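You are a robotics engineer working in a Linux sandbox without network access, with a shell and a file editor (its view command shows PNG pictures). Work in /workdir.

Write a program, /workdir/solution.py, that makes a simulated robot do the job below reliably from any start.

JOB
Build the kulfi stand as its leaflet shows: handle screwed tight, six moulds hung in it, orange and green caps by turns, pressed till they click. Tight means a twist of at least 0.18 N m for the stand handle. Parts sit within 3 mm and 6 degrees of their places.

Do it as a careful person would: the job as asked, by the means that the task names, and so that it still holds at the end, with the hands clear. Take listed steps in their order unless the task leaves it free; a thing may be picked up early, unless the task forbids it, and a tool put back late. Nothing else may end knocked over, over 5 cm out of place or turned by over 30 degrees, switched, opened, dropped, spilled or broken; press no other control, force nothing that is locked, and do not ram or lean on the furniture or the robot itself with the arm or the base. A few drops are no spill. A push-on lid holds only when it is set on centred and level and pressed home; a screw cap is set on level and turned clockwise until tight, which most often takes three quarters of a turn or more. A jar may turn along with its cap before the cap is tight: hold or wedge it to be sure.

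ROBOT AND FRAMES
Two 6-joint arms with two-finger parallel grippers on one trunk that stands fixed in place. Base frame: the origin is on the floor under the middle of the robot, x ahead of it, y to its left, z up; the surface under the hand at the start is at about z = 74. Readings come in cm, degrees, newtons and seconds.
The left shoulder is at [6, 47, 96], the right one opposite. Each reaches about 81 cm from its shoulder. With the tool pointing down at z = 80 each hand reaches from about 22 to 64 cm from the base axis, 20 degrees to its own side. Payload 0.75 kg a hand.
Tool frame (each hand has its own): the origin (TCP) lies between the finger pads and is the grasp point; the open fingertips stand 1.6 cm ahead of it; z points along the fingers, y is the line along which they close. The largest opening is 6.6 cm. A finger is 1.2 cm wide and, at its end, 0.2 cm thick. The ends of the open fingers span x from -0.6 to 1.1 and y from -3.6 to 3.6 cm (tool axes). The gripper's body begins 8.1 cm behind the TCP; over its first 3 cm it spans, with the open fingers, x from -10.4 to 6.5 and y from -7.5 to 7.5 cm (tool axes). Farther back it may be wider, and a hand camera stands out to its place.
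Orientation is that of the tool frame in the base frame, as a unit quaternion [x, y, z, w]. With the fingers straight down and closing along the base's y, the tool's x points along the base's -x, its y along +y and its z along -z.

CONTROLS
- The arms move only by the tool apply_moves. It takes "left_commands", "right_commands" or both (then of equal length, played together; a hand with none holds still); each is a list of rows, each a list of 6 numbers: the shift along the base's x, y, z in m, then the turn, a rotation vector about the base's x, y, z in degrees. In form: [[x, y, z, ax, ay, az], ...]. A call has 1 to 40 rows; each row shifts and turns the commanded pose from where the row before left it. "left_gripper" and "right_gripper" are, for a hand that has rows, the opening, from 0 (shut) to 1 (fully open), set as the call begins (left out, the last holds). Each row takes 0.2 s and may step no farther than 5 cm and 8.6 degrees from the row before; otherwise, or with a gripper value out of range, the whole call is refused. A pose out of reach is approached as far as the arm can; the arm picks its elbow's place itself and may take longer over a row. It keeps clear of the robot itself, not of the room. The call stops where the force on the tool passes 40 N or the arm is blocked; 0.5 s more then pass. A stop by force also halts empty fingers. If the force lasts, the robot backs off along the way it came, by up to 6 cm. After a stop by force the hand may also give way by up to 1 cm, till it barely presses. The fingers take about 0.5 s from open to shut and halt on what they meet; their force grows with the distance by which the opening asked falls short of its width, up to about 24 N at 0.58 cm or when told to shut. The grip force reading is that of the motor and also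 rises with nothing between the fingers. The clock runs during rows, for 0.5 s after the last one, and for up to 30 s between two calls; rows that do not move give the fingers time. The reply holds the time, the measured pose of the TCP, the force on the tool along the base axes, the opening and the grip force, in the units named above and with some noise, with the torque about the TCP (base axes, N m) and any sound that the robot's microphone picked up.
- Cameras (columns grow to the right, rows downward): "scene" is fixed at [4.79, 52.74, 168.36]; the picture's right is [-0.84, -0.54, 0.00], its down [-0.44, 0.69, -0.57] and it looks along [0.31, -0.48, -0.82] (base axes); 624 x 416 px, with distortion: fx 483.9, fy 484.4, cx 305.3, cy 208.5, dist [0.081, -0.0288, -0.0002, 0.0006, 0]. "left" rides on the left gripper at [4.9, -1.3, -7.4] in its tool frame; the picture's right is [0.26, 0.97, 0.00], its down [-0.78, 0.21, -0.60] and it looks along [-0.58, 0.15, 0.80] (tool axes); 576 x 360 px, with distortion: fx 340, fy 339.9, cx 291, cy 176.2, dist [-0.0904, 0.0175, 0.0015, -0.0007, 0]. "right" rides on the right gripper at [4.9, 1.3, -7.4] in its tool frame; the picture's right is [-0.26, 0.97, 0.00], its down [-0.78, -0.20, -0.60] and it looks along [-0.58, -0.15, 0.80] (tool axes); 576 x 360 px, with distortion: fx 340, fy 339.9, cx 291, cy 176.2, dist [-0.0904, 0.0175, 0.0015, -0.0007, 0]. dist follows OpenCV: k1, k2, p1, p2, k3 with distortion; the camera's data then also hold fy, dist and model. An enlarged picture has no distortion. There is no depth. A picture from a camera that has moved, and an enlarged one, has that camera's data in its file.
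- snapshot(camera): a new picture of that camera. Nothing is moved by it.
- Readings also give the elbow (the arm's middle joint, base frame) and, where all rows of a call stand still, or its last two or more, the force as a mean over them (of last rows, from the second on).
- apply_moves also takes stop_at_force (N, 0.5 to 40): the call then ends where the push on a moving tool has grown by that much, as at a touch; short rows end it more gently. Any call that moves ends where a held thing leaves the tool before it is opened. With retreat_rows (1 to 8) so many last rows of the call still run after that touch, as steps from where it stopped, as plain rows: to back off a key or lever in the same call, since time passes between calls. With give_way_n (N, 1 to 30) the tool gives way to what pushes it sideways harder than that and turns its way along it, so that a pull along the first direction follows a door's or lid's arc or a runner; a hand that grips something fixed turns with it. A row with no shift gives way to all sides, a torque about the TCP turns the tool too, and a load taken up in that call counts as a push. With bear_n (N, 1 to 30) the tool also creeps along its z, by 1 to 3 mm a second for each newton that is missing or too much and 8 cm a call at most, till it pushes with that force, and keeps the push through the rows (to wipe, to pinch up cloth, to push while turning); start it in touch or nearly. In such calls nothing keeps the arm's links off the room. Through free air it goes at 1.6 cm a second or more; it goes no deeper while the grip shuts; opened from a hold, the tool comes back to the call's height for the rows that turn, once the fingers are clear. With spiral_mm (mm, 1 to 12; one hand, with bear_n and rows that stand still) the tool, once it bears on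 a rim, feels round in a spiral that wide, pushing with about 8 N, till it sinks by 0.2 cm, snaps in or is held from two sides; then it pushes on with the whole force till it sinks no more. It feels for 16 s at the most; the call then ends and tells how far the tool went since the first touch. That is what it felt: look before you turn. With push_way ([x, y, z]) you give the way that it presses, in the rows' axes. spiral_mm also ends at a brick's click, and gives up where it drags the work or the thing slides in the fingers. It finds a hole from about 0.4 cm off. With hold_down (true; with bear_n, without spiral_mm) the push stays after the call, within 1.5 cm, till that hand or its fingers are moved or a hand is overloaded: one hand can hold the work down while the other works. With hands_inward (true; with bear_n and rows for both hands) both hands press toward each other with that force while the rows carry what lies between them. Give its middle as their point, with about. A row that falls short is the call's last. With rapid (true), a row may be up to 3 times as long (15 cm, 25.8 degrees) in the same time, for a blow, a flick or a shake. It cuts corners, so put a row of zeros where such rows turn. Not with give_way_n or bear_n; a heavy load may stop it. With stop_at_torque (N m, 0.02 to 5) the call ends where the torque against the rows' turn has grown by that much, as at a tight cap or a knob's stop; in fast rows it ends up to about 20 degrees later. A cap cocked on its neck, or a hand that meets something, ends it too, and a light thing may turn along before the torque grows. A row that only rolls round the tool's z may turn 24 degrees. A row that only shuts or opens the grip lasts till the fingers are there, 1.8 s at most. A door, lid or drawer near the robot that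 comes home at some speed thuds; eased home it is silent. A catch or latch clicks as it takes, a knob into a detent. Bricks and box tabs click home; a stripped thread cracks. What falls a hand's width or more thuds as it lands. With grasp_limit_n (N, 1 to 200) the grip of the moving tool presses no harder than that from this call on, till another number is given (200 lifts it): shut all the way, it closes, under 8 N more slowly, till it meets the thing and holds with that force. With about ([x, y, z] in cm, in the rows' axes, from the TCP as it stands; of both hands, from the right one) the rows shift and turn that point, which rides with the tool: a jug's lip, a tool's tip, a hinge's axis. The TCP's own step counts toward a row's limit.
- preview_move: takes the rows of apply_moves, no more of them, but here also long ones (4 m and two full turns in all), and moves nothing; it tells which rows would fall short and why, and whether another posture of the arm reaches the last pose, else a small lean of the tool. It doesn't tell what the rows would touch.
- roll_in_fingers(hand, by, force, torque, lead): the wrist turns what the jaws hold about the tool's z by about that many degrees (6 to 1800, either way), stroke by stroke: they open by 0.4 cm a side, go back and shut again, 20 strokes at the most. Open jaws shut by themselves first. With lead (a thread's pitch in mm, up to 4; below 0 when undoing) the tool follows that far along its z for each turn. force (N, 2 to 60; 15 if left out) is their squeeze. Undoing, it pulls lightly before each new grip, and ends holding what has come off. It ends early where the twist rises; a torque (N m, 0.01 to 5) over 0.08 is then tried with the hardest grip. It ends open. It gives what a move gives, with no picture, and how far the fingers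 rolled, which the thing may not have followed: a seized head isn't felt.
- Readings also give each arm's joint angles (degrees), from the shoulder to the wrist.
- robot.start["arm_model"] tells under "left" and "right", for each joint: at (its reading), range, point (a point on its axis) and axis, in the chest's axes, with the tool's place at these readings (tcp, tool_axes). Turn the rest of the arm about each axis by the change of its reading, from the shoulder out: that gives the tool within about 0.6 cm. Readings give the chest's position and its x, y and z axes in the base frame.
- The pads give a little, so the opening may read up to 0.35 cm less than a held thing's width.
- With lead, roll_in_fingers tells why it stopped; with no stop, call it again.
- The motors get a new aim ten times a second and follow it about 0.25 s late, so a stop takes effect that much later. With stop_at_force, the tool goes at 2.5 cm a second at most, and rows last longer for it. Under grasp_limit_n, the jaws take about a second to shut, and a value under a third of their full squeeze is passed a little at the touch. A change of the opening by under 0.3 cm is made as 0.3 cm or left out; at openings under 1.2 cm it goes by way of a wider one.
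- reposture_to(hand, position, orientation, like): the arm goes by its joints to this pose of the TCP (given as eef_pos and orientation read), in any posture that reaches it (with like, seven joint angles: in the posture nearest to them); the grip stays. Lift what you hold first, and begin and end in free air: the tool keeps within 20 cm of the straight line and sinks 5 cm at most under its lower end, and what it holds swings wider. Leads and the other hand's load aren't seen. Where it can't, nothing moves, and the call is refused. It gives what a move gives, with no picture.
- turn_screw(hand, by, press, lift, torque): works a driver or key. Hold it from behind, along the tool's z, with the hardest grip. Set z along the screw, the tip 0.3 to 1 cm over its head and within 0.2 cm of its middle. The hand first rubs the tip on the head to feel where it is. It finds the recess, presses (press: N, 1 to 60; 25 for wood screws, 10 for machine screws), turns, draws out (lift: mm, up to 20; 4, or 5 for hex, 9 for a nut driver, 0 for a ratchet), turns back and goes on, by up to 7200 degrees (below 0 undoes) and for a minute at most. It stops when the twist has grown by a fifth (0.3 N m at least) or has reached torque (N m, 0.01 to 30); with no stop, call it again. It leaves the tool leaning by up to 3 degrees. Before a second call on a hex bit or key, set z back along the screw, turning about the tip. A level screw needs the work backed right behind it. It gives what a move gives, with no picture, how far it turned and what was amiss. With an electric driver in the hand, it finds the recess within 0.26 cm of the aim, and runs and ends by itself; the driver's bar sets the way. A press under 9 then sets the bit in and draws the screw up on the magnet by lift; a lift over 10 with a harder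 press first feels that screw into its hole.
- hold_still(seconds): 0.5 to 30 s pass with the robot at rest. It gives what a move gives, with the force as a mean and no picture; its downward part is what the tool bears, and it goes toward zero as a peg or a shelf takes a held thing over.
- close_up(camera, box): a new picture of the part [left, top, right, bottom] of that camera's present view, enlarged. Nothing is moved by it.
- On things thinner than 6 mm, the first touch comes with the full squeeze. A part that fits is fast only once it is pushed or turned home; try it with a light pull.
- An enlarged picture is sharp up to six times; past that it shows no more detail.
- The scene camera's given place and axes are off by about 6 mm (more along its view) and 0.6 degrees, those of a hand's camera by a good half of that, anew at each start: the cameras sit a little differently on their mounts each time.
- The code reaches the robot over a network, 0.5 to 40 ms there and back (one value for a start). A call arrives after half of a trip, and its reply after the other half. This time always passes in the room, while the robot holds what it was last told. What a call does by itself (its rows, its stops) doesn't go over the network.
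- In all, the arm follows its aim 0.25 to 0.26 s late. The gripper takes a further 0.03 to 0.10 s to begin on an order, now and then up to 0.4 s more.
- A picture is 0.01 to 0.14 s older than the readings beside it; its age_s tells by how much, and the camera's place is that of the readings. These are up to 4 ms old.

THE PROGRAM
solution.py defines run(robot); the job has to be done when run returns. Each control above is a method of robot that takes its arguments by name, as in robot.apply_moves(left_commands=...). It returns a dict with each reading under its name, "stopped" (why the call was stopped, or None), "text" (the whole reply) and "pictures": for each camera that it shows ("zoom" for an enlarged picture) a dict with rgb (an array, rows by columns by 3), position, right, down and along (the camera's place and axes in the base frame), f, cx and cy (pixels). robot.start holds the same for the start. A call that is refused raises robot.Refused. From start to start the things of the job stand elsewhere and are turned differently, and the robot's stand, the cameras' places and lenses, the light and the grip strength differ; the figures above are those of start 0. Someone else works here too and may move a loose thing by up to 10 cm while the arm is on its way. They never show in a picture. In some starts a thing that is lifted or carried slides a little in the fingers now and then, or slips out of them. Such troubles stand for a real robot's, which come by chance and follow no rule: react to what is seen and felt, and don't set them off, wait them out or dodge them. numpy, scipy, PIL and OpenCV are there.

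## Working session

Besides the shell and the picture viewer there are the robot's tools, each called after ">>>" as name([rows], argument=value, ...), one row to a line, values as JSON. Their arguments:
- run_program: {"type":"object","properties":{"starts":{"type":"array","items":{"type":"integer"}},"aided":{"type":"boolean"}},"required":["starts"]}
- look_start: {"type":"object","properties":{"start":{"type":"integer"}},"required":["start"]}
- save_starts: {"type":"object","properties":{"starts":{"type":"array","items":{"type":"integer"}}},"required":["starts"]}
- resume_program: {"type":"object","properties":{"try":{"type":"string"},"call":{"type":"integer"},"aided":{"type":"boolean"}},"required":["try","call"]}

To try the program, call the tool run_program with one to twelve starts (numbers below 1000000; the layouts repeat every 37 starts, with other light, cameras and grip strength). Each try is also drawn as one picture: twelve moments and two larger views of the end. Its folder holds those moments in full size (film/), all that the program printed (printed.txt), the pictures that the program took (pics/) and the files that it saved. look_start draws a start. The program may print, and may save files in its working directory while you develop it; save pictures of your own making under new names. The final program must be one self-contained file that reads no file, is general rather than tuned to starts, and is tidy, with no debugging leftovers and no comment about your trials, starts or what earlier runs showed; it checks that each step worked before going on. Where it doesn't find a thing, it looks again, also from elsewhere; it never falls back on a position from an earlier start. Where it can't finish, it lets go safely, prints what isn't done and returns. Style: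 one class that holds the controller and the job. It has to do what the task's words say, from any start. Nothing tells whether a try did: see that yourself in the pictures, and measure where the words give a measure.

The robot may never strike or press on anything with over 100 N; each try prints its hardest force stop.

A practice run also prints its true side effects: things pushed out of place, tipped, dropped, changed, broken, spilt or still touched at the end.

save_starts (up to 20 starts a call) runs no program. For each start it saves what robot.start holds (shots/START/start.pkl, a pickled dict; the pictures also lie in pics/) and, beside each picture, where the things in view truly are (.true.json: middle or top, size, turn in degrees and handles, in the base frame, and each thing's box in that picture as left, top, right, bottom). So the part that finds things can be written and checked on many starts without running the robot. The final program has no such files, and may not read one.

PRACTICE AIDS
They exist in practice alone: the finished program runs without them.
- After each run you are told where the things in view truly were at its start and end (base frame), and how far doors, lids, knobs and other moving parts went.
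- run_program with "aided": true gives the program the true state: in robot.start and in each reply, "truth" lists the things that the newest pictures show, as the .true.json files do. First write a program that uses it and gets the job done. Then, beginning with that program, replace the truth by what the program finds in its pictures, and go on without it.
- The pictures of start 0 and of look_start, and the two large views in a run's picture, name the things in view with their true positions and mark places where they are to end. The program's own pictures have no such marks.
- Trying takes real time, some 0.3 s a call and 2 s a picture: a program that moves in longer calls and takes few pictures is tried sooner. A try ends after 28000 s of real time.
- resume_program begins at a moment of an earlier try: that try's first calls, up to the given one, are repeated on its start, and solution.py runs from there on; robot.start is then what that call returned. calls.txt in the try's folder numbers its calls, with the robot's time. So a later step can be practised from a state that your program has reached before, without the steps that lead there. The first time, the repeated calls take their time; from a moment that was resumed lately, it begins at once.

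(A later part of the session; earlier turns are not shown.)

```bash
cd /workdir && cat src/65_handling.py
```

```text
    # ------------------------------------------------------------ going places

    def travel(self, arm, goal):
        """Goes to a posture around everything known. False if there is no way or the arm was stopped."""
        other = self.other(arm)
        if abs(other.q - HOME).max() > 10 and other.held is None and self.crowds(arm, goal):
            self.go_round(other, HOME)
        return self.go_round(arm, goal)

    def go_round(self, arm, goal):
        for margin, speed in ((2.2, 0.9), (0.9, 0.4)):
            chain = self.route(arm, goal, margin)
            if chain is not None:
                speed *= 1 if arm.held is None else 0.7
                path = np.concatenate([self.sweep(arm, a, b, speed) for a, b in zip(chain, chain[1:])])
                arrived = self.follow(arm, path, settle=1)
                low, high = joint_play(arm.q, WEIGHTS.get(arm.held.kind, 0) if arm.held else 0)
                if arrived and (arm.astray or (abs(arm.q - arm.aim - (low + high) / 2) > (high - low) / 2 + 0.8).any()):
                    self.reposture(arm, arm.aim)
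                return arrived
        return False

    def crowds(self, arm, goal):
        """Whether the other arm is near the direct way to a posture."""
        points = skin_of_bodies(self.arm_bodies(self.other(arm)))
        for q in np.linspace(arm.q, goal, 8):
            tcp, _, _, wrist = self.links(arm, q)
            if min(length(points - tcp).min(), length(points - (tcp + wrist) / 2).min()) < 15:
                return True
        return False

    def glide(self, arm, tcp, frame, step=1.0, **options):
        """Moves the tool straight to a pose, by so many cm a row."""
        start, facing = self.tool(arm)
        rotation = turn_of(frame @ facing.T)
        count = int(max(length(tcp - start), length(rotation) / 4) / step) + 1
        shares = np.arange(1, count + 1)[:, None] / count
        path = self.joints_for(arm, start + shares * (tcp - start), turn(shares * rotation) @ facing)
        return abs(np.diff(path, axis=0, prepend=[arm.q])).max() < 30 and self.follow(arm, path, **options)

    def miss_of(self, arm, tcp, frame, point):
        """How far a point that rides with the tool is from where it would be with the tool at a pose."""
        now, facing = self.tool(arm)
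        return now + facing @ point - tcp - frame @ point

    def settle_at(self, arm, tcp, frame, point=(0, 0, 0), tolerance=0.08, step=1.0):
        """Moves to a pose in free air, and corrects until a point on the tool is there."""
        for _ in range(6):
            if not self.glide(arm, tcp, frame, step, settle=1):
                return False
            miss = self.miss_of(arm, tcp, frame, point)
            if length(miss * [1, 1, 0.3]) < tolerance or (length(miss) > 0.6 and unit(miss) @ arm.force > 12):
                break
        return length(miss) < 0.6

    def set_grip(self, arm, gap, **options):
        return self.command(arm, [arm.aim] * 2, grip=gap, **options)

    # ------------------------------------------------------------ looking

    def close_picture(self, arm, point, radius):
        """An enlarged picture of what lies around a point."""
        tcp, frame = self.tool(arm)
        lens = self.lenses[arm.side]
        view = Record(**vars(lens))
        view.eye, view.frame = tcp + frame @ lens.eye, frame @ lens.frame
        size = np.array(lens.rgb.shape[1::-1])
        half = size * min(0.5, radius * lens.focal[0] / length(point - view.eye) / size[1])
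        centre = np.clip(project(view, point), half, size - half)
        return self.picture(arm, [*(centre - half), *(centre + half)] if half[1] < 0.4 * size[1] else None)

    def look_at(self, point, radius, count=2, distances=(22, 28, 35), leans=(15, 30, 45), arms=None):
        """Enlarged pictures of a place from different sides, by the free hands."""
        views = []
        arms = arms or sorted(self.arms, key=lambda each: length(shoulder(each.side) - point))
        for arm in [each for each in arms if each.held is None]:
            while len(views) < count and any(self.travel(arm, q) for q in islice(
                    self.viewpoints(arm, point, distances, leans, views), 3)):
                if arm.grip < FULL_GAP:
                    self.set_grip(arm, FULL_GAP)
                views.append(self.close_picture(arm, point, radius))
        return views

    def move_to(self, part, found):
        part.origin, part.frame = found.origin, found.frame

    def remeasure(self, part, views, within=0.8):
        """Updates a part's pose if the views show it about where it is thought to be. Gives how sure that is, or 0."""
        found = self.rate(part, views, part)
        if found.rating < 0.8 or length(middle_of(found) - middle_of(part)) > within:
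            return 0.0
        self.move_to(part, found)
        return found.rating

    def confirm(self, part):
        """Looks at a part from two sides. It counts as lost if it isn't there."""
        before = middle_of(part)
        views = self.look_at(before, 4 + part.shape.profile[:, 0].max())
        rating = self.remeasure(part, views, 2.0)
        if rating:
            part.place = 'confirmed' if rating > 1 and length(middle_of(part) - before) < 0.8 else 'loose'
        elif views:
            part.place = 'lost'

    def search_for(self, part, views, centres):
        """Takes the best match in the views for a lost part, and checks it from close by."""
        guesses = [thing(part.kind, nest, np.eye(3)) for nest in self.nests(part.kind)]
        guesses += self.guesses([part.kind], views, centres)
        for found in self.candidates(part.kind, guesses, views, 20 * len(centres), part)[:3]:
            if part.place == 'lost' and found.rating > 0.6:
                self.move_to(part, found)
                part.place = 'doubtful'
                self.confirm(part)
        return part.place != 'lost'

    def locate(self, part):
        """Makes sure of where a part is: looks at it, then around it, then all over the table."""
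        if part.place == 'doubtful':
            self.confirm(part)
        if part.place == 'lost':
            centre = middle_of(part) * [1, 1, 0] + BOARD_TOP * UP
            views = self.look_at(centre, 30, 4, (36, 42), (10, 25, 40))
            self.search_for(part, views, centre + box((-7, 7), (-7, 7), (0,)))
        for tile in sorted(self.table_tiles()[::2], key=lambda tile: length(tile - part.origin * [1, 1, 0])):
            if part.place == 'lost':
                views = self.look_at(tile + BOARD_TOP * UP, 30, 3, (36, 42), (10, 25, 40))
                self.search_for(part, views, tile + box((-8, 8), (-8, 8), (0,)))
        return part.place != 'lost'

    # ------------------------------------------------------------ taking and letting go

    def take(self, part, visit):
        """Grips a part and lifts it. False if it isn't in the hand then."""
        if self.grip(part, visit):
            return self.lift(visit.arm, part, visit.spot.way)
        part.place = 'doubtful'
        return False

    def grip(self, part, visit):
        """Looks at a part from just before the grasp, and shuts the fingers on it. False if they don't find it."""
        arm = visit.arm
        self.move_to(part, visit.spot)
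        if not self.travel(arm, visit.empty[-1]):
            return False
        if abs(arm.grip - visit.opening) > 0.1:
            self.set_grip(arm, visit.opening)
        views = [self.picture(arm)]
        seen = self.remeasure(part, views)
        if not seen and part.place != 'confirmed':
            return False
        tcp, frame = self.grasp_pose(visit, part)
        if seen and self.glide(arm, tcp - 4 * frame[:, 2], frame, settle=1):
            self.remeasure(part, views + [self.picture(arm)])
            tcp, frame = self.grasp_pose(visit, part)
        free = (self.settle_at(arm, tcp - 2.2 * frame[:, 2], frame, tolerance=0.15)
                and self.glide(arm, tcp, frame, 0.5, settle=1, stop_at_force=22))
        if free and length(self.miss_of(arm, tcp, frame, np.zeros(3))) > 0.2:
            self.glide(arm, tcp, frame, 0.5, settle=1, touching=True)
        if free and length(self.miss_of(arm, tcp, frame, np.zeros(3))) < 0.5:
            self.set_grip(arm, 0, settle=1, grasp_limit_n=SQUEEZE.get(part.kind, 200))
            if abs(arm.gap - width_of(visit.hold) + 0.15) < 0.45:
                return True
            self.set_grip(arm, visit.opening)
        self.withdraw(arm)
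        return False

    def withdraw(self, arm):
        """Draws the open hand back along its fingers."""
        tcp, frame = self.tool(arm)
        self.glide(arm, tcp - BACK[1] * frame[:, 2], frame, 0.6)
        self.glide(arm, tcp - BACK[-1] * frame[:, 2], frame, 1.5, settle=1)

    def grasp_pose(self, visit, found):
        """The tool pose of a planned grasp on the part as it has been found since."""
        planned = visit.frame @ visit.hold.frame
        return tool_for(visit.hold, found.origin, swing(planned[:, 2], found.frame[:, 2]) @ planned)

    def note_hold(self, arm, part):
        """Notes that a hand holds a part; shutting has brought it to the middle between the fingers."""
        hold = seen_from(part, *self.tool(arm))
        axis = hold.frame[:, 2]
        arm.hold = thing(part.kind, hold.origin * [1, 0, 1], swing(axis, unit(axis * [1, 0, 1])) @ hold.frame)
        arm.held, part.place = part, 'hand'

    def lift(self, arm, part, way):
        """Lifts a part that has just been gripped. False if it doesn't come along."""
        tcp, frame = self.tool(arm)
        self.note_hold(arm, part)
        corners = np.r_[[np.zeros(3)], way]
        shifts = np.concatenate([np.linspace(a, b, int(length(b - a) / 0.7) + 2)[1:] for a, b in zip(corners, corners[1:])])
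        self.follow(arm, self.joints_for(arm, tcp + shifts, frame), settle=1)
        return self.still_holds(arm)

    def still_holds(self, arm):
        """Whether the fingers are still on the part; if not, it counts as lost from where the hand is."""
        if arm.astray:
            self.set_grip(arm, 0, settle=2)
        if arm.gap > 0.35:
            return True
        self.move_to(arm.held, carried(arm.hold, *self.tool(arm)))
        arm.held.place, arm.held = 'lost', None
        return False

    def measure_hold(self, arm, views, shifts=(0.15, 0.04, 0.15)):
        """Updates how the part sits in the fingers from pictures taken in the present pose."""
        tcp, frame = self.tool(arm)
        guess = carried(arm.hold, tcp, frame)
        lever = middle_of(guess) - tcp
        turns = frame * [0.7, 3, 0.7]
        spread = np.c_[np.r_[frame * shifts, np.zeros((3, 3))],
                       np.r_[np.cross(np.radians(turns.T), lever).T, turns]]
        found, slid = (fit(guess, views, scale * spread, self.blockers(guess)) for scale in (1, 4))
        if slid.support > found.support + 0.08:
            found = slid
        arm.hold = seen_from(found, tcp, frame)
        return found

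    def release(self, arm, opening):
        """Opens the fingers and draws the hand back; gives a picture from there."""
        part = arm.held
        self.move_to(part, carried(arm.hold, *self.tool(arm)))
        self.set_grip(arm, opening)
        arm.held, part.place = None, 'loose'
        self.withdraw(arm)
        return self.picture(arm)

    def bring(self, arm, goals):
        """Carries the held part to above the best of the goals. Gives that visit, or None."""
        self.measure_hold(arm, [self.picture(arm)])
        for _ in range(3):
            hold = arm.hold
            visit = self.best_visit(self.visits(arm, hold, goals), self.obstacles())
            arrived = visit and self.travel(arm, visit.laden[-1])
            if not self.still_holds(arm) or not visit:
                return None
            self.measure_hold(arm, [self.picture(arm)])
            if arrived and length(skin_of(arm.hold) - skin_of(hold)).max() < 1.2:
                return visit
        return None

    def placing_pose(self, arm, origin, axis):
        """The tool pose nearest to the present one that has the held part at an origin, along an axis."""
        frame = self.tool(arm)[1] @ arm.hold.frame
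        return tool_for(arm.hold, origin, swing(frame[:, 2], axis) @ frame)

    def lower(self, arm, origin, axis, step=0.4, push=0.0):
        """Moves the held part to where it may touch something. Gives how far it stays above that."""
        self.glide(arm, *self.placing_pose(arm, origin, axis), step, settle=1, touching=True, push=push)
        return carried(arm.hold, *self.tool(arm)).origin[2] - origin[2]

    def put(self, arm, goal, opening):
        """Lowers the held part to a spot below it, lets go, and looks where it has come to rest."""
        part = arm.held
        self.settle_at(arm, *self.placing_pose(arm, goal.origin + 2 * UP, goal.frame[:, 2]), tolerance=0.15)
        self.lower(arm, goal.origin - 0.15 * UP, goal.frame[:, 2], 0.3)
        if not self.still_holds(arm):
            return False
        if not self.remeasure(part, [self.release(arm, opening)]):
            part.place = 'doubtful'
        return True

    def set_down(self, arm, goals):
        """Puts the held part down at one of the goals."""
        visit = self.bring(arm, goals)
        return bool(visit) and self.put(arm, visit.spot, visit.opening)

    def free_hands(self):
        """Puts down whatever a hand holds: on a free spot, or else gently on what is below it."""
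        for arm in self.arms:
            part = arm.held
            for _ in range(2):
                if arm.held and self.still_holds(arm):
                    self.set_down(arm, self.parking_spots(part))
            if arm.held:
                tcp, frame = self.tool(arm)
                lowest = skin_of(carried(arm.hold, tcp, frame))[:, 2].min()
                self.glide(arm, tcp - (lowest - TABLE) * UP, frame, 0.4, touching=True, stop_at_force=12)
                self.release(arm, arm.gap + 1.2)
                part.place = 'doubtful'

    def fetch(self, parts, goals):
        """Gets one of the parts into a hand, held so that it can be put at one of the goals. Gives that arm, or None."""
        for _ in range(8):
            for arm in self.arms:
                if (any(arm.held is part for part in parts)
                        and self.best_visit(self.visits(arm, arm.hold, goals), self.obstacles())):
                    return arm
            self.free_hands()
            plan = self.plan_move([part for part in parts if self.locate(part)], goals)
            if plan is None:
                return None
            if not self.take(plan.part, plan.take):
                plan.part.misses += 1
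            elif plan.direct:
                return plan.take.arm
            else:
                self.set_down(plan.take.arm, [plan.put.spot])
        return None

    def deliver(self, parts, goals):
        """Takes one of the parts and brings it to above one of the goals. Gives that visit, or None."""
        arm = self.fetch(parts, goals)
        return arm and self.bring(arm, goals)

    def put_aside(self, part, area):
        """Moves a loose part to a spot away from an area, given by points."""
        self.keep_free = area
        goals = self.parking_spots(part)
        visit = self.deliver([part], goals)
        self.keep_free = area[:0]
        return bool(visit) and self.put(visit.arm, visit.spot, visit.opening)

    def make_room(self, parts):
        """Moves a loose neighbour of parts that can't be taken away from them."""
        pairs = [(KDTree(skin_of(part)).query(skin_of(other))[0].min(), part, other) for part in parts
                 for other in self.others(part)[1:] if part.place != 'lost' and other.place != 'fitted']
        for distance, part, other in sorted(pairs, key=lambda pair: pair[0])[:3]:
            area = middle_of(part) + box(range(-9, 10, 3), range(-9, 10, 3), (0,))
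            if distance < 10 and other.kind != 'foot' and self.put_aside(other, area):
                break
            self.free_hands()
```

```bash
cd /workdir && cat src/70_job.py src/90_run.py
```

```text
    # ------------------------------------------------------------ the stand

    def rod_tip(self):
        return top_of(self.part_named('foot'))

    def rod_goal(self, kind):
        """A part's seat on the rod; its way there starts high enough for the rod to show beneath it."""
        seat = point_on(self.part_named('foot'), ROD_SEATS[kind])
        hover = self.rod_tip()[2] - seat[2] + 2.2 + 0.6 * SHAPES[kind].profile[:, 0].max()
        return thing(kind, seat, np.eye(3), way=np.outer(np.linspace(1, hover, 4), UP))

    def fit_at(self, part, origin, yaw=0.0):
        part.origin, part.frame, part.place = origin, spin(2, yaw), 'fitted'

    def shift_stand(self, pivot, shift, angle):
        rotation = spin(2, angle)
        for part in self.fitted(*PARTS):
            part.origin, part.frame = pivot + shift + rotation @ (part.origin - pivot), rotation @ part.frame

    def measure_stand(self, views, shift=0.25):
        """Moves all that is fitted to where the views show the stand. False if they don't show it.

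        How it is turned shows by the disc's holes, and by the moulds once these fill most of them.
        """
        key, height = (self.part_named('disc'), 1.0) if self.fitted('disc') else (self.part_named('foot'), 9.0)
        loads = bodies_of(carried(arm.hold, *self.tool(arm)) for arm in self.arms if arm.held)
        moulds = self.fitted('mould') if len(self.fitted('mould')) > 2 else []
        spread = np.diag([shift, shift, 0.2, 0.3, 0.3, 0.01 if moulds else 9 * shift])
        found = fit(key, views, spread, self.blockers(key) + loads)
        if found.support < 0.5 or found.evidence < 40:
            return False
        pivot = point_on(found, height)
        self.shift_stand(point_on(key, height), pivot - point_on(key, height), turn_of(found.frame @ key.frame.T)[2])
        angles = []
        for mould in moulds:
            onward = np.cross(UP, mould.origin - pivot)
            spread = np.c_[np.r_[shift * unit(onward), 0, 0, 0], 0.05 * np.eye(6)]
            found = fit(mould, views, spread, self.blockers(mould) + loads)
            if found.support > 0.4 and found.doubt < 0.08:
                angles.append(np.degrees((found.origin - mould.origin) @ onward / (onward @ onward)))
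        self.shift_stand(pivot, 0, np.median(angles or 0))
        return True

    def view_stand(self, count=2):
        """Looks at the whole stand from several sides, and around it if it has been moved. Gives the views, or none."""
        for distances in ((28, 35), (36, 42), (28, 35)):
            views = self.look_at(self.rod_tip() - 1.5 * UP, 11, count, distances, (35, 50, 62))
            if self.measure_stand(views, 0.8):
                return views
            self.search_stand()
        return []

    def search_stand(self):
        """Finds the stand anew near where it was."""
        key = self.fitted('foot', 'disc')[-1]
        views = self.look_at(key.origin, 30, 4, (36, 42), (10, 25, 40))
        level = key.origin[2] - (BOARD_TOP if key.kind == 'disc' else TABLE)
        guesses = [guess for _, guess in search([key.kind], key.origin, 12, views, rise=level)[:6]] if views else []
        found = max((fit(guess, views, loose_spread(guess)) for guess in guesses), key=lambda f: f.support, default=None)
        if found and found.support > 0.35:
            angle = (turn_of(found.frame @ key.frame.T)[2] + 30) % 60 - 30
            self.shift_stand(key.origin, (found.origin - key.origin) * [1, 1, 0], angle * (len(self.fitted('mould')) < 3))

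    def sight(self, arm, point):
        """Measures the held part and the stand below it in the same pictures, taken by the other hand.

        False if the stand doesn't show where it is thought to be.
        """
        load = carried(arm.hold, *self.tool(arm))
        views = self.look_at((point + load.origin) / 2, length(point - load.origin) / 2 + 4.5, 2, (26, 33, 42),
                             (55, 64, 72), [self.other(arm)]) or [self.picture(arm)]
        self.measure_hold(arm, views, (0.25, 0.25, 0.25))
        return self.measure_stand(views)

    def slip_over(self, arm, base, depth):
        """Lowers the held part over the top of the rod or of a mould, taking aim anew till that enters it."""
        hover = carried(arm.hold, *self.tool(arm)).origin
        for shift in PECKS:
            if not self.sight(arm, top_of(base)):
                break
            tip = top_of(base) + shift
            self.settle_at(arm, *self.placing_pose(arm, tip + 0.5 * UP, UP), arm.hold.origin, 0.06, 0.7)
            above = self.lower(arm, tip - (depth + 0.2) * UP, UP, 0.3)
            if not self.still_holds(arm):
                break
            if above < depth / 2 + 0.2:
                return True
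            self.glide(arm, *self.placing_pose(arm, hover, UP), settle=1)
        return False

    # ------------------------------------------------------------ the steps of the leaflet

    def choose_site(self, foot):
        """The straight way on the table to the best site for the foot, and the loose parts that lie in that way."""
        loose, radius = self.others(foot)[1:], foot.shape.profile[0, 0]
        sites, _ = self.free_sites(radius + 0.3, foot, *loose)
        ways = np.linspace(foot.origin * [1, 1, 0] + TABLE * UP, sites, 30)
        gaps = np.array([KDTree(skin_of(part)[:, :2]).query(ways[..., :2])[0] for part in loose]) - radius
        in_way = (gaps.min(1) < np.minimum(gaps[:, 0] - 0.1, 0.7)) | (gaps[:, -1] < 1.5)
        rims = ways[:, :, None] + (radius - 0.3) * heading(np.arange(0, 360, 15.0))
        near, far = np.sort([length((sites - shoulder(arm.side))[:, :2]) for arm in self.arms], 0)
        cost = (0.1 * far + 1.5 * np.maximum(near - 54, 0) + (self.ground(rims) > TABLE).any(2).sum(0) * 5
                + np.where(in_way, 1.5, 0.1 * np.maximum(4.5 - gaps[:, -1], 0) ** 2).sum(0))
        return ways[:, cost.argmin()], [part for part, blocks in zip(loose, in_way[:, cost.argmin()]) if blocks]

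    def plan_slide(self, foot, way):
        """The cheapest grasp on the rod with which an arm follows a way, and that arm's turn along it; or None."""
        points, options = self.obstacles(foot), []
        spot = thing('foot', foot.origin, np.eye(3), way=UP[None], misses=foot.misses)
        for arm, (hold, cost) in product(self.arms, holds_for('foot')):
            sights = bearing(way - shoulder(arm.side))
            for visit in self.visits(arm, hold, [spot]):
                visit.turns = spin(2, sights - sights[0])
                qs = self.joints_for(arm, *tool_for(hold, way, visit.turns @ visit.frame @ hold.frame))
                visit.cost, visit.laden = visit.cost + cost + np.maximum(2 - joint_room(qs).min() / 7, 0) ** 2, qs[::3]
                if joint_room(qs).min() > 1 and abs(np.diff(qs, axis=0)).max() < 15:
                    options.append(visit)
        return self.best_visit(sorted(options, key=lambda each: each.cost), points)

    def place_foot(self):
        """Slides the foot, which is too heavy to lift at arm's length, to where both hands reach it well."""
        foot = self.part_named('foot')
        for _ in range(6):
            self.free_hands()
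            if not self.locate(foot):
                return False
            way, in_way = self.choose_site(foot)
            if in_way:
                area = np.concatenate([circle(place, UP, 9, 24)[0] for place in way[::3]] + [way])
                if not self.put_aside(in_way[0], area):
                    return False
            elif length(way[-1] - way[0]) < 2 and foot.place == 'confirmed':
                self.fit_at(foot, foot.origin)
                return True
            else:
                visit = length(way[-1] - way[0]) >= 2 and self.plan_slide(foot, way)
                if visit and self.grip(foot, visit):
                    self.note_hold(visit.arm, foot)
                    tcp, frame = self.tool(visit.arm)
                    places = way + visit.turns @ (tcp - foot.origin * [1, 1, 0] - TABLE * UP) + 0.1 * UP
                    self.follow(visit.arm, self.joints_for(visit.arm, places, visit.turns @ frame), settle=1,
                                touching=True)
                    self.release(visit.arm, visit.opening)
                foot.misses += 1
                self.confirm(foot)
        return False

    def thread(self, kind):
        """Puts the sleeve, the disc or the handle on the rod."""
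        part = self.part_named(kind)
        if part.place != 'hand' and self.locate(part) and self.nested(part) and self.check_seat(part):
            return True
        visit = self.deliver([part], [self.rod_goal(kind)])
        if not visit:
            return False
        arm = visit.arm
        if self.slip_over(arm, self.part_named('foot'), 0.7 if kind == 'handle' else 1.0):
            start = carried(arm.hold, *self.tool(arm)).origin
            way = start[2] - self.rod_goal(kind).origin[2]
            for sunk in np.linspace(0, way, int(way / 1.2) + 2)[1:] if kind != 'handle' else ():
                if self.lower(arm, start - sunk * UP, UP) > 0.5:
                    break
            self.release(arm, visit.opening)
        return not arm.held and self.check_seat(part)

    def check_seat(self, part):
        """Looks whether a part sits in its place on the rod; the handle may still stand on top of its thread."""
        views, goal = self.view_stand(), self.rod_goal(part.kind)
        spread = np.diag([0.1, 0.1, 0.4, 1, 1, 6])
        guesses = [thing(part.kind, nest, spin(2, yaw))
                   for nest, yaw in product(self.nests(part.kind), (0, 20, 40) if part.kind == 'disc' else (0,))]
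        found = max((fit(guess, views, spread, self.blockers(guess, part)) for guess in guesses), key=lambda f: f.support)
        above = found.origin[2] - goal.origin[2]
        if found.support * tint_of(found, views, self.blockers(found, part)) < 0.3 or not self.nested(found):
            part.place = 'lost'
        elif above < (THREAD + 0.35 if part.kind == 'handle' else 0.35):
            self.fit_at(part, goal.origin + above * UP * (part.kind == 'handle'), bearing(found.frame[:, 0]))
        else:
            self.move_to(part, found)
            part.place = 'confirmed'
        return part.place == 'fitted'

    def roll(self, arm, to, sink=0.0, **options):
        """Turns the wrist to an angle, counted clockwise from above, while the hand sinks by so much."""
        tcp, frame = self.tool(arm, arm.aim)
        lowered = self.joints_for(arm, tcp - sink * UP, frame)
        if sink:
            self.command(arm, [arm.aim, lowered])
        return self.command(arm, [arm.aim, np.r_[arm.aim[:5], arm.side * to]], 2.8, settle=2, **options)

    def tighten(self, arm):
        """Turns the gripped handle on slowly, pressing the stand to the table. Gives the greatest twist felt."""
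        twist = 0.0
        for sink in (0.4, 0.3, 0, 0.3, 0, 0.3, 0, 0):
            self.roll(arm, arm.side * arm.aim[5] + 3, sink)
            twist = max(twist, arm.torque[2])
            if twist > 2 * TIGHT:
                break
        return twist

    def screw_handle(self):
        """Screws the handle down, stroke by stroke, till it is tight and sits on the disc's hub."""
        handle = self.part_named('handle')
        spot = thing('handle', handle.origin, np.eye(3), way=UP[None], misses=handle.misses)
        visits = [visit for arm in self.arms for visit in self.visits(arm, hold_of('handle', 7.15, 0.6, 0, 0), [spot])
                  if arm.side * visit.empty[0, 5] < -130]
        visit = self.best_visit(sorted(visits, key=lambda each: each.cost), self.obstacles(handle))
        twist = 0.0
        if visit and self.grip(handle, visit):
            arm = visit.arm
            for _ in range(10):
                if not self.roll(arm, STROKE, 0.13, stop_at_torque=0.15) or arm.torque[2] > 0.12:
                    twist = self.tighten(arm)
                if twist > 1.5 * TIGHT:
                    break
                self.set_grip(arm, visit.opening)
                self.roll(arm, -STROKE)
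                self.set_grip(arm, 0, settle=1)
            self.set_grip(arm, visit.opening)
            self.withdraw(arm)
        handle.misses += 1
        self.tight = (self.check_seat(handle) and twist > 1.5 * TIGHT
                      and handle.origin[2] < self.rod_goal('handle').origin[2] + 0.3)
        return self.tight

    def disc_holes(self):
        return self.holes()[len(RACK_HOLES):]

    def note_hung(self):
        """Counts the moulds that are seen to hang in the disc as fitted."""
        for mould, hole in product(self.unfitted('mould'), self.disc_holes()):
            if mould.place == 'doubtful' and length(hole - point_on(mould, HANG)) < 2:
                self.confirm(mould)
            if mould.place in ('loose', 'confirmed') and length(hole - point_on(mould, HANG)) < 0.6 and tilt_of(mould) < 6:
                self.fit_at(mould, hole - HANG * UP)

    def hang_mould(self):
        """Hangs one more mould in the disc: lying ones first, wherever they get; then the far holes are filled."""
        before = len(self.fitted('mould'))
        self.note_hung()
        moulds = self.unfitted('mould')
        holes = sorted((hole for hole in self.free_holes() if length(self.disc_holes() - hole).min() < 1),
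                       key=lambda hole: -length(hole - self.rack.origin))
        lying = [mould for mould in moulds if tilt_of(mould) > 45 or mould.place == 'hand']
        for parts, goals in ((lying, holes), (moulds, holes[:1]), (moulds, holes), (self.fitted('mould'), holes[:1])):
            arm = parts and self.fetch(parts, self.hole_spots(goals))
            if arm:
                visit = self.bring(arm, self.hole_spots(goals))
                if visit and (self.measure_stand([self.picture(arm)])
                              or self.sight(arm, point_on(visit.spot, HANG))):
                    hole = min(self.disc_holes(), key=lambda each: length(each - visit.spot.origin))
                    self.put(arm, self.hole_spots([hole])[0], visit.opening)
                break
        self.note_hung()
        return len(self.fitted('mould')) > before

    def press_home(self, arm, seat):
        """Presses the held cap down ever harder till it clicks."""
        seat = np.r_[carried(arm.hold, *self.tool(arm)).origin[:2], seat[2]]
        pushes = iter(np.arange(0, 30, 2.5))
        while 'snap' not in self.heard and arm.force[2] < HARDEST_PRESS and (push := next(pushes, None)) is not None:
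            self.lower(arm, seat - 0.3 * UP, UP, push=push)
        self.lower(arm, seat + 0.1 * UP, UP)
        return 'snap' in self.heard

    def cap_mould(self):
        """Presses a cap on one more mould, in the colour that its place in the ring asks for."""
        caps = self.fitted(*CAPS)
        bare = [mould for mould in self.fitted('mould') if all(length((cap.origin - mould.origin)[:2]) > 3 for cap in caps)]
        mould = max(bare, key=lambda each: length(each.origin - self.cap_board.origin))
        kinds = CAPS
        if caps:
            steps = angle_between(*((each.origin - self.rod_tip()) * [1, 1, 0] for each in (mould, caps[0]))) / 60
            kinds = [CAPS[(CAPS.index(caps[0].kind) + round(steps)) % 2]]
        seat = top_of(mould) - CAP_DEPTH * UP
        visit = self.deliver(self.unfitted(*kinds), [thing(kinds[0], seat, np.eye(3), way=np.outer([1.5, 4], UP))])
        if not visit:
            return False
        arm, cap = visit.arm, visit.arm.held
        self.heard = ''
        if not self.slip_over(arm, mould, 0.9) or not self.press_home(arm, top_of(mould) - CAP_DEPTH * UP):
            return False
        self.release(arm, visit.opening)
        self.fit_at(cap, top_of(mould) - CAP_DEPTH * UP)
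        return True

    # ------------------------------------------------------------ the whole job

    def steps_left(self):
        """What is still to be done, in the leaflet's order: its description, its parts and the step that does it."""
        steps = [('stand the foot in reach', self.unfitted('foot'), self.place_foot)]
        steps += [(f'put the {kind} on the rod', self.unfitted(kind), partial(self.thread, kind)) for kind in ROD_SEATS]
        steps += [('screw the handle tight', [] if self.tight else [self.part_named('handle')], self.screw_handle),
                  ('hang the moulds', self.unfitted('mould'), self.hang_mould),
                  ('press the caps on', self.unfitted(*CAPS), self.cap_mould)]
        return [Record(words=words, parts=parts, do=do) for words, parts, do in steps if parts]

    def inspect(self):
        """Looks the finished stand over. A cap that doesn't show in its place counts as lost."""
        views = self.view_stand(3)
        for cap in self.fitted(*CAPS) if views else ():
            found = self.rate(cap, views, cap)
            if found.rating < 0.7 or length(found.origin - cap.origin) > 0.5:
                cap.place = 'lost'
        return bool(views) and not self.steps_left()

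    def assemble(self):
        """Does one step after the other, and tries again where one fails. True once the stand is seen to be right."""
        failures = 0
        for _ in range(60):
            steps = self.steps_left()
            if not steps and self.inspect():
                return True
            failures = 0 if steps and steps[0].do() else failures + 1
            if failures == 8:
                break
            if failures and self.fitted('foot'):
                self.view_stand()
            if steps and failures in (2, 4, 6):
                self.free_hands()
                self.make_room([part for part in steps[0].parts if part.place != 'fitted'])
        self.free_hands()
        return False

    def build(self):
        self.survey()
        self.calibrate()
        self.take_stock()
        for part in self.parts:
            self.locate(part)
        done = self.assemble()
        for arm in self.arms:
            self.travel(arm, HOME)
        if done:
            print('The kulfi stand is built.')
        else:
            print('Not done:', ', '.join(step.words for step in self.steps_left()) or 'check the finished stand')


def run(robot):
    KulfiBuilder(robot).build()
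```

```bash
cd /workdir && cat dev/harness.py dev/full.py dev/ck.py a q dev/t16.py dev/v.py dev/tr.py
```

```text
import pickle,time,traceback,os,glob,sys
np.set_printoptions(precision=2,suppress=True,linewidth=200)
def slim(v): return Record(**{k:(cv2.imencode('.png',x)[1] if k=='rgb' and x.ndim==3 else x) for k,x in vars(v).items() if k not in('lab','features','maps','free')})
def fat(v): v.rgb=cv2.imdecode(v.rgb,cv2.IMREAD_COLOR); return v
class Packer(pickle.Pickler):
    def persistent_id(s,o):
        for k,v in SHAPES.items():
            if o is v: return k
class Unpacker(pickle.Unpickler):
    def persistent_load(s,k): return SHAPES[k]
def brief(x):
    if isinstance(x,Record):
        if hasattr(x,'take'): return 'plan(%.2f %s -> %s)'%(x.cost,brief(x.take),brief(x.put))
        if hasattr(x,'laden'): return 'visit(%s lean%.0f tilt%.0f az%.0f c%.2f o%.1f)'%(x.arm.name,angle_between(x.hold.frame[:,2],-UP)*np.sign(x.hold.frame[0,2]),angle_between(x.frame[:,2],-UP),bearing(x.frame[:,0]),x.cost,x.opening)
        if hasattr(x,'side') and hasattr(x,'aim'): return x.name
        if hasattr(x,'rgb'): return 'pic%d'%getattr(x,'n',0)
        if hasattr(x,'kind'): return '%s%s t%.1f'%(x.kind,middle_of(x),tilt_of(x))+''.join(' %s%.2f'%(k[0],getattr(x,k)) for k in('support','rating','doubt') if hasattr(x,k))
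    if isinstance(x,(list,tuple)): return '['+', '.join(map(brief,x[:2]))+(' ..%d'%len(x) if len(x)>2 else '')+']'
    if isinstance(x,np.ndarray): return str(x) if x.size<=6 else '*'
    return '%.2f'%x if isinstance(x,float) else str(x)
class Dev(KulfiBuilder):
    limit=1800; rates=[]
    def __init__(s,robot):
        s.calls=[]; s.shots=[]; s.t0=time.time(); s.n=0; s.now=robot.start['time_s']; s.depth=0; s.quiet=0; s.latest=[]
        super().__init__(robot)
    def call(s,control,**kw):
        r=super().call(control,**kw); s.n+=1; s.now=r.get('time_s',s.now)
        s.calls.append(dict(n=s.n,control=control,kw={k:v for k,v in kw.items() if 'commands' not in k},reply={k:v for k,v in r.items() if k not in('pictures','truth')},aims=[a.aim.copy() for a in s.arms],qs=[a.q.copy() for a in s.arms]))
        if r.get('truth') and r.get('pictures'): s.latest=r['truth']
        if control=='preview_move':
            if 'fall short' in r['text']: s.say('PREVIEW',r['text'][:200])
            return r
        if 'out of reach' in r['text']: s.say('SHORT',[l for l in r['text'].split('\n') if 'out of reach' in l][0])
        if r.get('stopped'): s.say('STOPPED',control,r['stopped'])
        if control=='reposture_to' and s.n>10: s.say('resync',kw['hand'])
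        if s.n>s.limit: raise RuntimeError('too many calls')
        ex=[l for l in r['text'].split('\n') if l.strip() and l.split(':')[0] not in r and control not in('snapshot','close_up') and 'allow' not in l and not l.startswith('Moved')]
        if ex: s.say('TEXT',control,ex)
        if r.get('heard'): s.say('HEARD',r['heard'])
        return r
    def say(s,*a): print('[%d %.0fs]'%(s.n,s.now)+' '*s.depth,*[brief(x) for x in a],flush=True)
    def tru(s,p):
        T=[t for t in s.latest if 'centre' in t and p.kind in t['name']]
        return min(T,key=lambda t:length(middle_of(p)-t['centre'])) if T else dict(centre=[np.nan]*3,tilt=np.nan,yaw=np.nan)
    def off(s,p): t=s.tru(p); return 'off%s tilt%s'%(middle_of(p)-t['centre'],t['tilt'])
    def picture(s,arm,zoom=None):
        v=super().picture(arm,zoom); v.n=s.n; v.truth=s.latest
        w=slim(v); w.model=[(p.kind,p.origin.copy(),p.frame.copy(),p.place) for p in s.parts]+[(a.held.kind,*[getattr(carried(a.hold,*s.tool(a)),k) for k in('origin','frame')],'held') for a in s.arms if a.held]
        s.shots.append(w); return v
    def rate(s,guess,views,replaces=None):
        f=KulfiBuilder.rate(s,guess,views,replaces); T=[t for v in views for t in getattr(v,'truth',[]) if 'centre' in t and f.kind in t['name']]
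        e=min([middle_of(f)-t['centre'] for t in T],key=length,default=np.full(3,99.))
        if f.rating>.3: s.rates.append((s.n,f.kind,tilt_of(f),f.support,f.rating,f.evidence,len(views),sys._getframe(1).f_code.co_name,e,f.supports,f.doubt))
        if not s.quiet: s.say('rate',f,'n%d'%f.evidence,e)
        return f
    def checkpoint(s,name):
        state={k:v for k,v in vars(s).items() if k not in('robot','calls','shots','views','reply','t0','lenses')}
        state['lenses']={k:slim(v) for k,v in s.lenses.items()}
        if not os.path.exists('views.pkl'): pickle.dump([slim(v) for v in s.views],open('views.pkl','wb'))
        Packer(open('ck_%d_%s.pkl'%(s.n,name),'wb')).dump(state); s.say('CHECKPOINT',name)
    def restore(s):
        if s.now<5: return None
        best=[]
        for f in glob.glob('/workdir/runs/*/ck_*.pkl'):
            if os.path.dirname(f)==os.getcwd(): continue
            try: st=Unpacker(open(f,'rb')).load()
            except Exception: continue
            best.append((abs(st['now']-s.now)+sum(abs(a.q-b.q).sum() for a,b in zip(st['arms'],s.arms))-1e-9*os.path.getmtime(f),f))
        f=min(best)[1]; vars(s).update(Unpacker(open(f,'rb')).load()); s.views=[fat(v) for v in pickle.load(open(os.path.dirname(f)+'/views.pkl','rb'))]
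        for v in s.lenses.values(): fat(v)
        s.note(s.robot.start); s.depth=0; s.say('RESTORED',f); return f.split('_')[-1][:-4]
    def save(s):
        pickle.dump(dict(rates=s.rates,calls=s.calls,shots=s.shots,errors=[a.errors for a in s.arms],scenery=s.scenery,start={k:v for k,v in s.robot.start.items() if k!='pictures'}),open('log.pkl','wb'))
def traced(name,enter=False):
    def method(s,*a,**kw):
        if enter and not s.quiet: s.say('>',name,*a)
        s.depth+=enter; s.quiet+=name in QUIET
        try: r=getattr(KulfiBuilder,name)(s,*a,**kw)
        finally: s.depth-=enter; s.quiet-=name in QUIET
        if not s.quiet and not(name in FAILS and r): s.say(name,*([] if enter or name in BARE else a),'=',r,*([s.off(r)] if isinstance(r,Record) and hasattr(r,'support') else []))
        return r
    if hasattr(KulfiBuilder,name): setattr(Dev,name,method)
QUIET=('take_stock','candidates','plan_move'); FAILS=('travel','glide','settle_at','still_holds'); BARE=('plan_move','measure_stand','sight','rate','measure_hold','plan_transfer','lift','bring','choose_site','plan_slide','candidates','search_for','look_at','confirm','slip_over','check_seat','grip','press_home')
for n in ('search_stand','measure_hold','plan_transfer','lift','bring','sight','confirm','look_at','release','measure_stand','slip_over','search_for','tighten','grip','check_seat','plan_slide','choose_site','press_home','inspect')+FAILS+QUIET: traced(n)
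for n in ('take','fetch','set_down','put','make_room','put_aside','place_foot','thread','screw_handle','hang_mould','cap_mould'): traced(n,True)
def run(robot):
    d=Dev(robot)
    try: experiment(d)
    except Exception: print("\n".join(traceback.format_exc().split("\n")[-14:]))
    d.say('real %.0f s, cpu %.0f s'%(time.time()-d.t0,time.process_time())); d.save(); print('\n'*3000)
_fit=fit
def fit(*a,**kw):
    f=_fit(*a,**kw)
    if sys._getframe(1).f_code.co_name=='measure_stand' and f.kind!='mould': print('      stand fit s%.2f n%d views%d'%(f.support,f.evidence,len(a[1])))
    return f
def short(t): return '%s %s tilt%s z%s'%(t.get('name'),t['centre'],t['tilt'],t.get('foot_top_z'))
def verdict(d):
    T={}
    for v in d.shots[-4:]:
        for t in v.truth:
            if 'centre' in t: T[t['name'],tuple(np.round(np.array(t['centre'])/1.0)) if 'cap' in t['name'] or 'mould' in t['name'] else 0]=t
    if not T: return 'unaided'
    T=list(T.values()); get=lambda k:[t for t in T if k in t['name']]
    if not get('foot'): return 'no foot'
    c=np.array(get('foot')[0]['centre']); z=get('foot')[0]['foot_top_z'][0]; out=[]
    for k,h,r in (('sleeve',1.2,0),('disc',7,0),('handle',9,0),('mould',1.8,6.2),(' cap',9.2,6.2)):
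        ok=[t for t in get(k) if abs(length((t['centre']-c)[:2])-r)<.3 and abs(t['foot_top_z'][0]-z-h)<.15 and t['tilt']<4]
        out.append('%s%d'%(k.strip()[0],len(ok)))
    return ' '.join(out)+' '+''.join(t['name'][0] for t in sorted(ok,key=lambda t:bearing(t['centre']-c)))
class Full(Dev):
    def locate(s,p):
        ok=super().locate(p); s.lost=getattr(s,'lost',0)+(not ok)
        if s.lost>1: raise RuntimeError('lost for good: '+p.kind)
        return ok
    def steps_left(s):
        steps=super().steps_left()
        if s.n>s.last_ck+3 and not any(a.held for a in s.arms): s.last_ck=s.n; s.checkpoint(steps[0].words.split()[0 if 'rod' not in steps[0].words else 2] if steps else 'end'); s.save()
        return steps
    def lower(s,arm,*a,**kw):
        r=KulfiBuilder.lower(s,arm,*a,**kw); s.say('lower',a[0],kw.get('push',''),'=',r,'F',arm.force); return r
    def take_stock(s):
        super().take_stock(); s.say('stock',' '.join('%s:%s'%(p.kind,p.place) for p in s.parts if p.place!='loose'))
def experiment(d):
    d.__class__=Full; d.last_ck=0
    if d.restore():
        d.say('assemble =',d.assemble()); [d.travel(a,HOME) for a in d.arms]
    else: d.build()
    d.say('VERDICT',verdict(d))
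import sys,glob,pickle,time,os; sys.path.insert(0,'/workdir')
import solution as S; from solution import *
def load(f,views=True):
    d=Dev.__new__(Dev); vars(d).update(Unpacker(open(f,'rb')).load()); d.quiet=1; d.calls=[]; d.shots=[]
    if views: d.views=[fat(v) for v in pickle.load(open(os.path.dirname(f)+'/views.pkl','rb'))]
    return d
def first(run): return min(glob.glob('/workdir/runs/%s/ck_*.pkl'%run),key=lambda f:int(f.split('ck_')[1].split('_')[0]))
#!/bin/bash
# a RUN START...: anomalies
r=$1; shift
for s in "$@"; do echo "== $s"; grep -v '^$' /workdir/runs/${r}_start$s/printed.txt | grep 'STOPPED\|PREVIEW\|SHORT\|TEXT\|= False\|plan_move = None\|bring = None\|plan_slide = None\|VERDICT\|Error\|Not done\|stock [a-z]\|real \|make_room\|put_aside\|search_stand\|thud\|crack\|tighten' | grep -v 'take = False\|search_for = False\|force on the tool changed' | sed 's/  */ /g; s/\[ /[/g; s/ \]/]/g' | cut -c1-${W:-110} | awk '{k=$0; sub(/^\[[0-9]+ [0-9]+s\]/,"",k); if(c[k]++<2) print}' | head -${N:-14}; done
#!/bin/bash
# q RUN START a b [grep -v pattern]: printed lines between two calls
grep -v '^$' /workdir/runs/$1_start$2/printed.txt | awk -F'[][ ]' -v a=$3 -v b=$4 '{if($1=="")n=$2} (n>=a && n<=b)' | grep -v "${5:-look_at\|CHECKP\| confirm\| sight\|lift = True\|take = True\| fetch = [lr]\|release\|search_for}" | sed 's/  */ /g; s/\[ /[/g; s/ \]/]/g' | cut -c1-${W:-150}
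from t10 import *
def why(d,part,spots):
    pts=d.obstacles(part)
    for arm in d.arms:
        out=[]
        for hold,c in holds_for(part.kind):
            V=d.visits(arm,hold,spots); b=d.best_visit(V,pts)
            lean=angle_between(hold.frame[:,2],-UP)*np.sign(hold.frame[0,2])
            if V: out.append('%.0f:%s'%(lean,'%.1f'%b.cost if b else 'x%d'%len(V)))
        print('   ',arm.name,' '.join(out))
if __name__=='__main__':
  for r,k,n in (('010_start1','handle',0),('010_start35','handle',0),('010_start35','mould',1),('010_start27','mould',1)):
    d=stocked(r); foot=d.part_named('foot'); G=d.site_goals(); d.move_to(foot,G[0]); foot.place='fitted'
    for kk in ('sleeve','disc'): d.fit_at(d.part_named(kk),d.rod_goal(kk).origin)
    for part in [p for p in d.parts if p.kind==k and tilt_of(p)>45]:
        print(r,brief(part),int(bearing(part.frame[:,2])),d.way_out(part)[-1]); why(d,part,d.spots_of(part))
        print('  goal'); why(d,part,[d.rod_goal(k)] if k=='handle' else d.hole_spots(d.holes()[6:]))
        print('  ',[middle_of(s)[:2].round() for s in d.parking_spots(part) if tilt_of(s)>45][::8])
def limit(d,part,top=8):
    res=[]
    named={('%s%s'%(p.kind,middle_of(p).round())):skin_of(p) for p in d.others(part)}; named['scenery']=d.scenery; pts=d.obstacles(part)
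    for arm in d.arms:
        for hold,c in holds_for(part.kind):
            w=width_of(hold)
            for v in d.visits(arm,hold,d.spots_of(part)):
                res.append((min(d.hand_room(arm,q,w+.7,pts) for q in [*v.empty,*v.laden]),v,w))
    for r,v,w in sorted(res,key=lambda e:-e[0])[:top]:
        Q=[*v.empty,*v.laden]; g=min(d.hand_room(v.arm,q,w+.7,np.zeros((0,3))) for q in Q)
        rooms={k:min(d.hand_room(v.arm,q,w+.7,P) for q in Q) for k,P in named.items()}
        v.opening=0; print('   %.2f'%r,brief(v),v.empty[0].round(),'base %.2f'%min(base_room(v.arm.side,q) for q in Q),'ground %.2f'%g,{k:round(float(x),2) for k,x in rooms.items() if x<min(g,.5)-1e-6})
# v.py RUN_or_START n n ... : pictures with the model drawn in (suffix r = raw)
from off import *
import os
def log(run):
    d=sorted(glob.glob('/workdir/runs/*_start'+run if '_' not in run else '/workdir/runs/'+run))[-1]
    D=pickle.load(open(d+'/log.pkl','rb')); D['by']={v.n:v for v in D['shots']}; D['dir']=d; return D
def shot(D,n):
    v=D['by'][n]
    if v.rgb.ndim<3: v.rgb=cv2.imdecode(v.rgb,cv2.IMREAD_COLOR)
    return v
def overlay(v,parts,z=1):
    im=cv2.resize(v.rgb[...,::-1],None,fx=z,fy=z,interpolation=cv2.INTER_CUBIC)
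    for p in parts:
        if ((middle_of(p)-v.eye)@v.frame[:,2])>3: draw(v,outline(p,v.eye,.35)[0],im,(255,0,255) if getattr(p,'place','')=='held' else (255,0,0),z)
    return im
if __name__=='__main__':
    if os.path.exists('/workdir/tmp/a.png'): os.remove('/workdir/tmp/a.png')
    D=log(sys.argv[1]); ims=[]
    for a in sys.argv[2:]:
        v=shot(D,int(a.rstrip('r'))); z=(1 if len(sys.argv)>4 else 1.5)*576/v.rgb.shape[1] if len(sys.argv)>3 else 1152/v.rgb.shape[1]
        im=overlay(v,[] if a[-1]=='r' else [thing(k,o,f,place=p) for k,o,f,p in v.model if p not in('hand','lost')],z); cv2.putText(im,a,(5,20),0,.6,(0,255,0),2); ims.append(im)
    mont(ims,'/workdir/tmp/a.png',1 if len(ims)==1 else 2 if len(ims)<=4 else 3)
"""tr.py RUN a b NAME: true place of things in pictures a..b"""
from v import *
D=log(sys.argv[1]); last=None
for v in D['shots']:
    if int(sys.argv[2])<=v.n<=int(sys.argv[3]):
        s=[(t['name'][-8:],t['centre'],t.get('yaw'),t.get('tilt')) for t in v.truth if 'centre' in t and any(k in t['name'] for k in sys.argv[4:])]
        if s and s!=last: print(v.n,s); last=s
```

```bash
cd /workdir && ./q 025 0 440 640 | head -60; ls runs/025_start0; cat dev/t10.py | head -30
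```

```text
[442 557s] measure_hold = disc[34.16 1.21 93.52] t0.5 s0.81 d0.02 off[0.56 0.21 0.12] tilt1
[442 557s] measure_stand = True
[456 567s] lower [33.85 0.91 83.18] = 0.26 F [-3.6 -4. -0.2]
[456 567s] slip_over = True
[458 569s] lower [33.93 1.05 82.31] = 0.10 F [-3.6 -4.7 -0.6]
[460 570s] lower [33.93 1.05 81.18] = 0.36 F [-0.8 -1. 1.7]
[474 584s] measure_stand = False
[486 601s] search_stand = None
[492 608s] measure_stand = True
[492 608s] check_seat = True
[492 608s] thread = True
[492 608s] > thread handle
[492 608s] > fetch [handle[35.46 19.11 76.26] t86.8] [handle[33.92 1.03 87.41] t0.0]
[492 608s] plan_move = None
[492 608s] fetch = None
[492 608s] thread = False
[498 631s] measure_stand = True
[498 631s] > thread handle
[498 631s] > fetch [handle[35.46 19.11 76.26] t86.8] [handle[33.95 1.12 87.33] t0.0]
[498 631s] plan_move = None
[498 631s] fetch = None
[498 631s] thread = False
[504 653s] measure_stand = True
[504 653s] > make_room [handle[35.46 19.11 76.26] t86.8]
[504 653s] > put_aside mould[42.07 21.26 79.9] t0.9 *
[504 653s] > fetch [mould[42.07 21.26 79.9] t0.9] [mould[42.07 21.25 79.51] t0.0, mould[49.78 29.54 79.49] t0.0 ..58]
[504 653s] plan_move = plan(0.16 visit(left lean-0 tilt1 az138 c0.09 o5.8) -> visit(left lean-0 tilt0 az165 c0.08 o5.8))
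[504 653s] > take mould[42.07 21.26 79.9] t0.9 visit(left lean-0 tilt1 az138 c0.09 o5.8)
[507 660s] resync left
[509 661s] rate mould[42.23 21.15 79.18] t1.0 s0.68 r1.42 d0.06 n137 [0.73 0.15 -0.32]
[512 663s] rate mould[42.07 21.27 79.79] t1.1 s0.70 r1.52 d0.02 n363 [0.57 0.27 0.29]
[517 667s] grip = True
[520 671s] measure_hold = mould[41.85 21.39 87.16] t0.7 s0.70 d0.03 off[0.45 0.29 0.26] tilt0
[523 673s] measure_hold = mould[49.81 29.58 86.96] t0.1 s0.71 d0.03 off[0.41 0.28 0.26] tilt1
[523 673s] bring = visit(left lean-1 tilt1 az165 c0.08 o5.8)
[523 673s] > put left mould[49.78 29.54 79.49] t0.0 5.80
[527 678s] lower [49.78 29.54 75.04] = 0.41 F [-1.3 1.2 8.5]
[533 682s] rate mould[49.89 29.55 79.77] t1.5 s0.66 r1.38 d0.04 n146 [0.49 0.25 0.27]
[533 682s] put = True
[533 682s] put_aside = True
[533 682s] make_room = None
[533 682s] > thread handle
[533 682s] > fetch [handle[35.46 19.11 76.26] t86.8] [handle[33.94 1.11 87.34] t0.0]
[533 682s] plan_move = None
[533 682s] fetch = None
[533 682s] thread = False
[540 708s] measure_stand = True
[540 708s] > thread handle
[540 708s] > fetch [handle[35.46 19.11 76.26] t86.8] [handle[33.92 1.13 87.34] t0.0]
[540 708s] plan_move = None
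[540 708s] fetch = None
[540 708s] thread = False
[546 731s] measure_stand = True
[546 731s] > make_room [handle[35.46 19.11 76.26] t86.8]
[546 731s] > put_aside mould[41.81 29.25 79.75] t1.2 *
[546 731s] > fetch [mould[41.81 29.25 79.75] t1.2] [mould[42.07 21.25 79.51] t0.0, mould[41.78 29.25 79.51] t0.0 ..58]
[546 731s] plan_move = plan(0.16 visit(left lean-0 tilt1 az159 c0.08 o5.8) -> visit(left lean-0 tilt0 az150 c0.07 o5.8))
[546 731s] > take mould[41.81 29.25 79.75] t1.2 visit(left lean-0 tilt1 az159 c0.08 o5.8)
[550 739s] rate mould[41.84 29.21 79.68] t1.5 s0.71 r1.48 d0.05 n126 [0.54 0.21 0.18]
[553 740s] rate mould[41.79 29.26 79.8] t1.1 s0.68 r1.48 d0.02 n361 [0.49 0.26 0.3]
calls.txt
ck_233_stand.pkl
ck_263_sleeve.pkl
ck_331_disc.pkl
ck_492_handle.pkl
ck_498_handle.pkl
ck_533_handle.pkl
ck_540_handle.pkl
ck_574_handle.pkl
ck_581_handle.pkl
ck_617_handle.pkl
ck_624_handle.pkl
ck_628_handle.pkl
film
film.png
log.pkl
pics
printed.txt
solution.py
views.pkl
from off import *
def stocked(r):
    d=ready(r); d.table_edge.origin[2]=74; d.parts=[thing(k,o,f,place=p,misses=0) for k,o,f,p in pickle.load(open('/workdir/tmp/%s.parts'%r,'rb'))]
    for a in d.arms: a.q=HOME.copy()
    return d
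H=open('/workdir/dev/harness.py').read(); exec(H[H.index('def brief'):H.index('class Dev')])
if __name__=='__main__':
  for r in RUNS if len(sys.argv)<2 else sys.argv[1:]:
    d=stocked(r); t0=time.time(); foot=d.part_named('foot'); G=d.site_goals()
    print(r,G[0].origin,[length((G[0].origin-shoulder(s))[:2]).round() for s in(-1,1)])
    p=d.plan_transfer(foot,d.spots_of(foot),G); print('  foot',brief(p),'%.1f'%(time.time()-t0)); d.move_to(foot,G[0])
    for k in ('sleeve','disc','handle'):
        t0=time.time(); part=d.part_named(k); g=d.rod_goal(k); p=d.plan_transfer(part,d.spots_of(part),[g]); t1=time.time()
        R=p and d.route(p.take.arm,p.take.empty[-1],2.2)
        print('  ',brief(part),int(bearing(part.frame[:,2])),brief(p),'%.1f %.1f'%(t1-t0,time.time()-t1),R is not None and len(R)); d.move_to(part,g)
```

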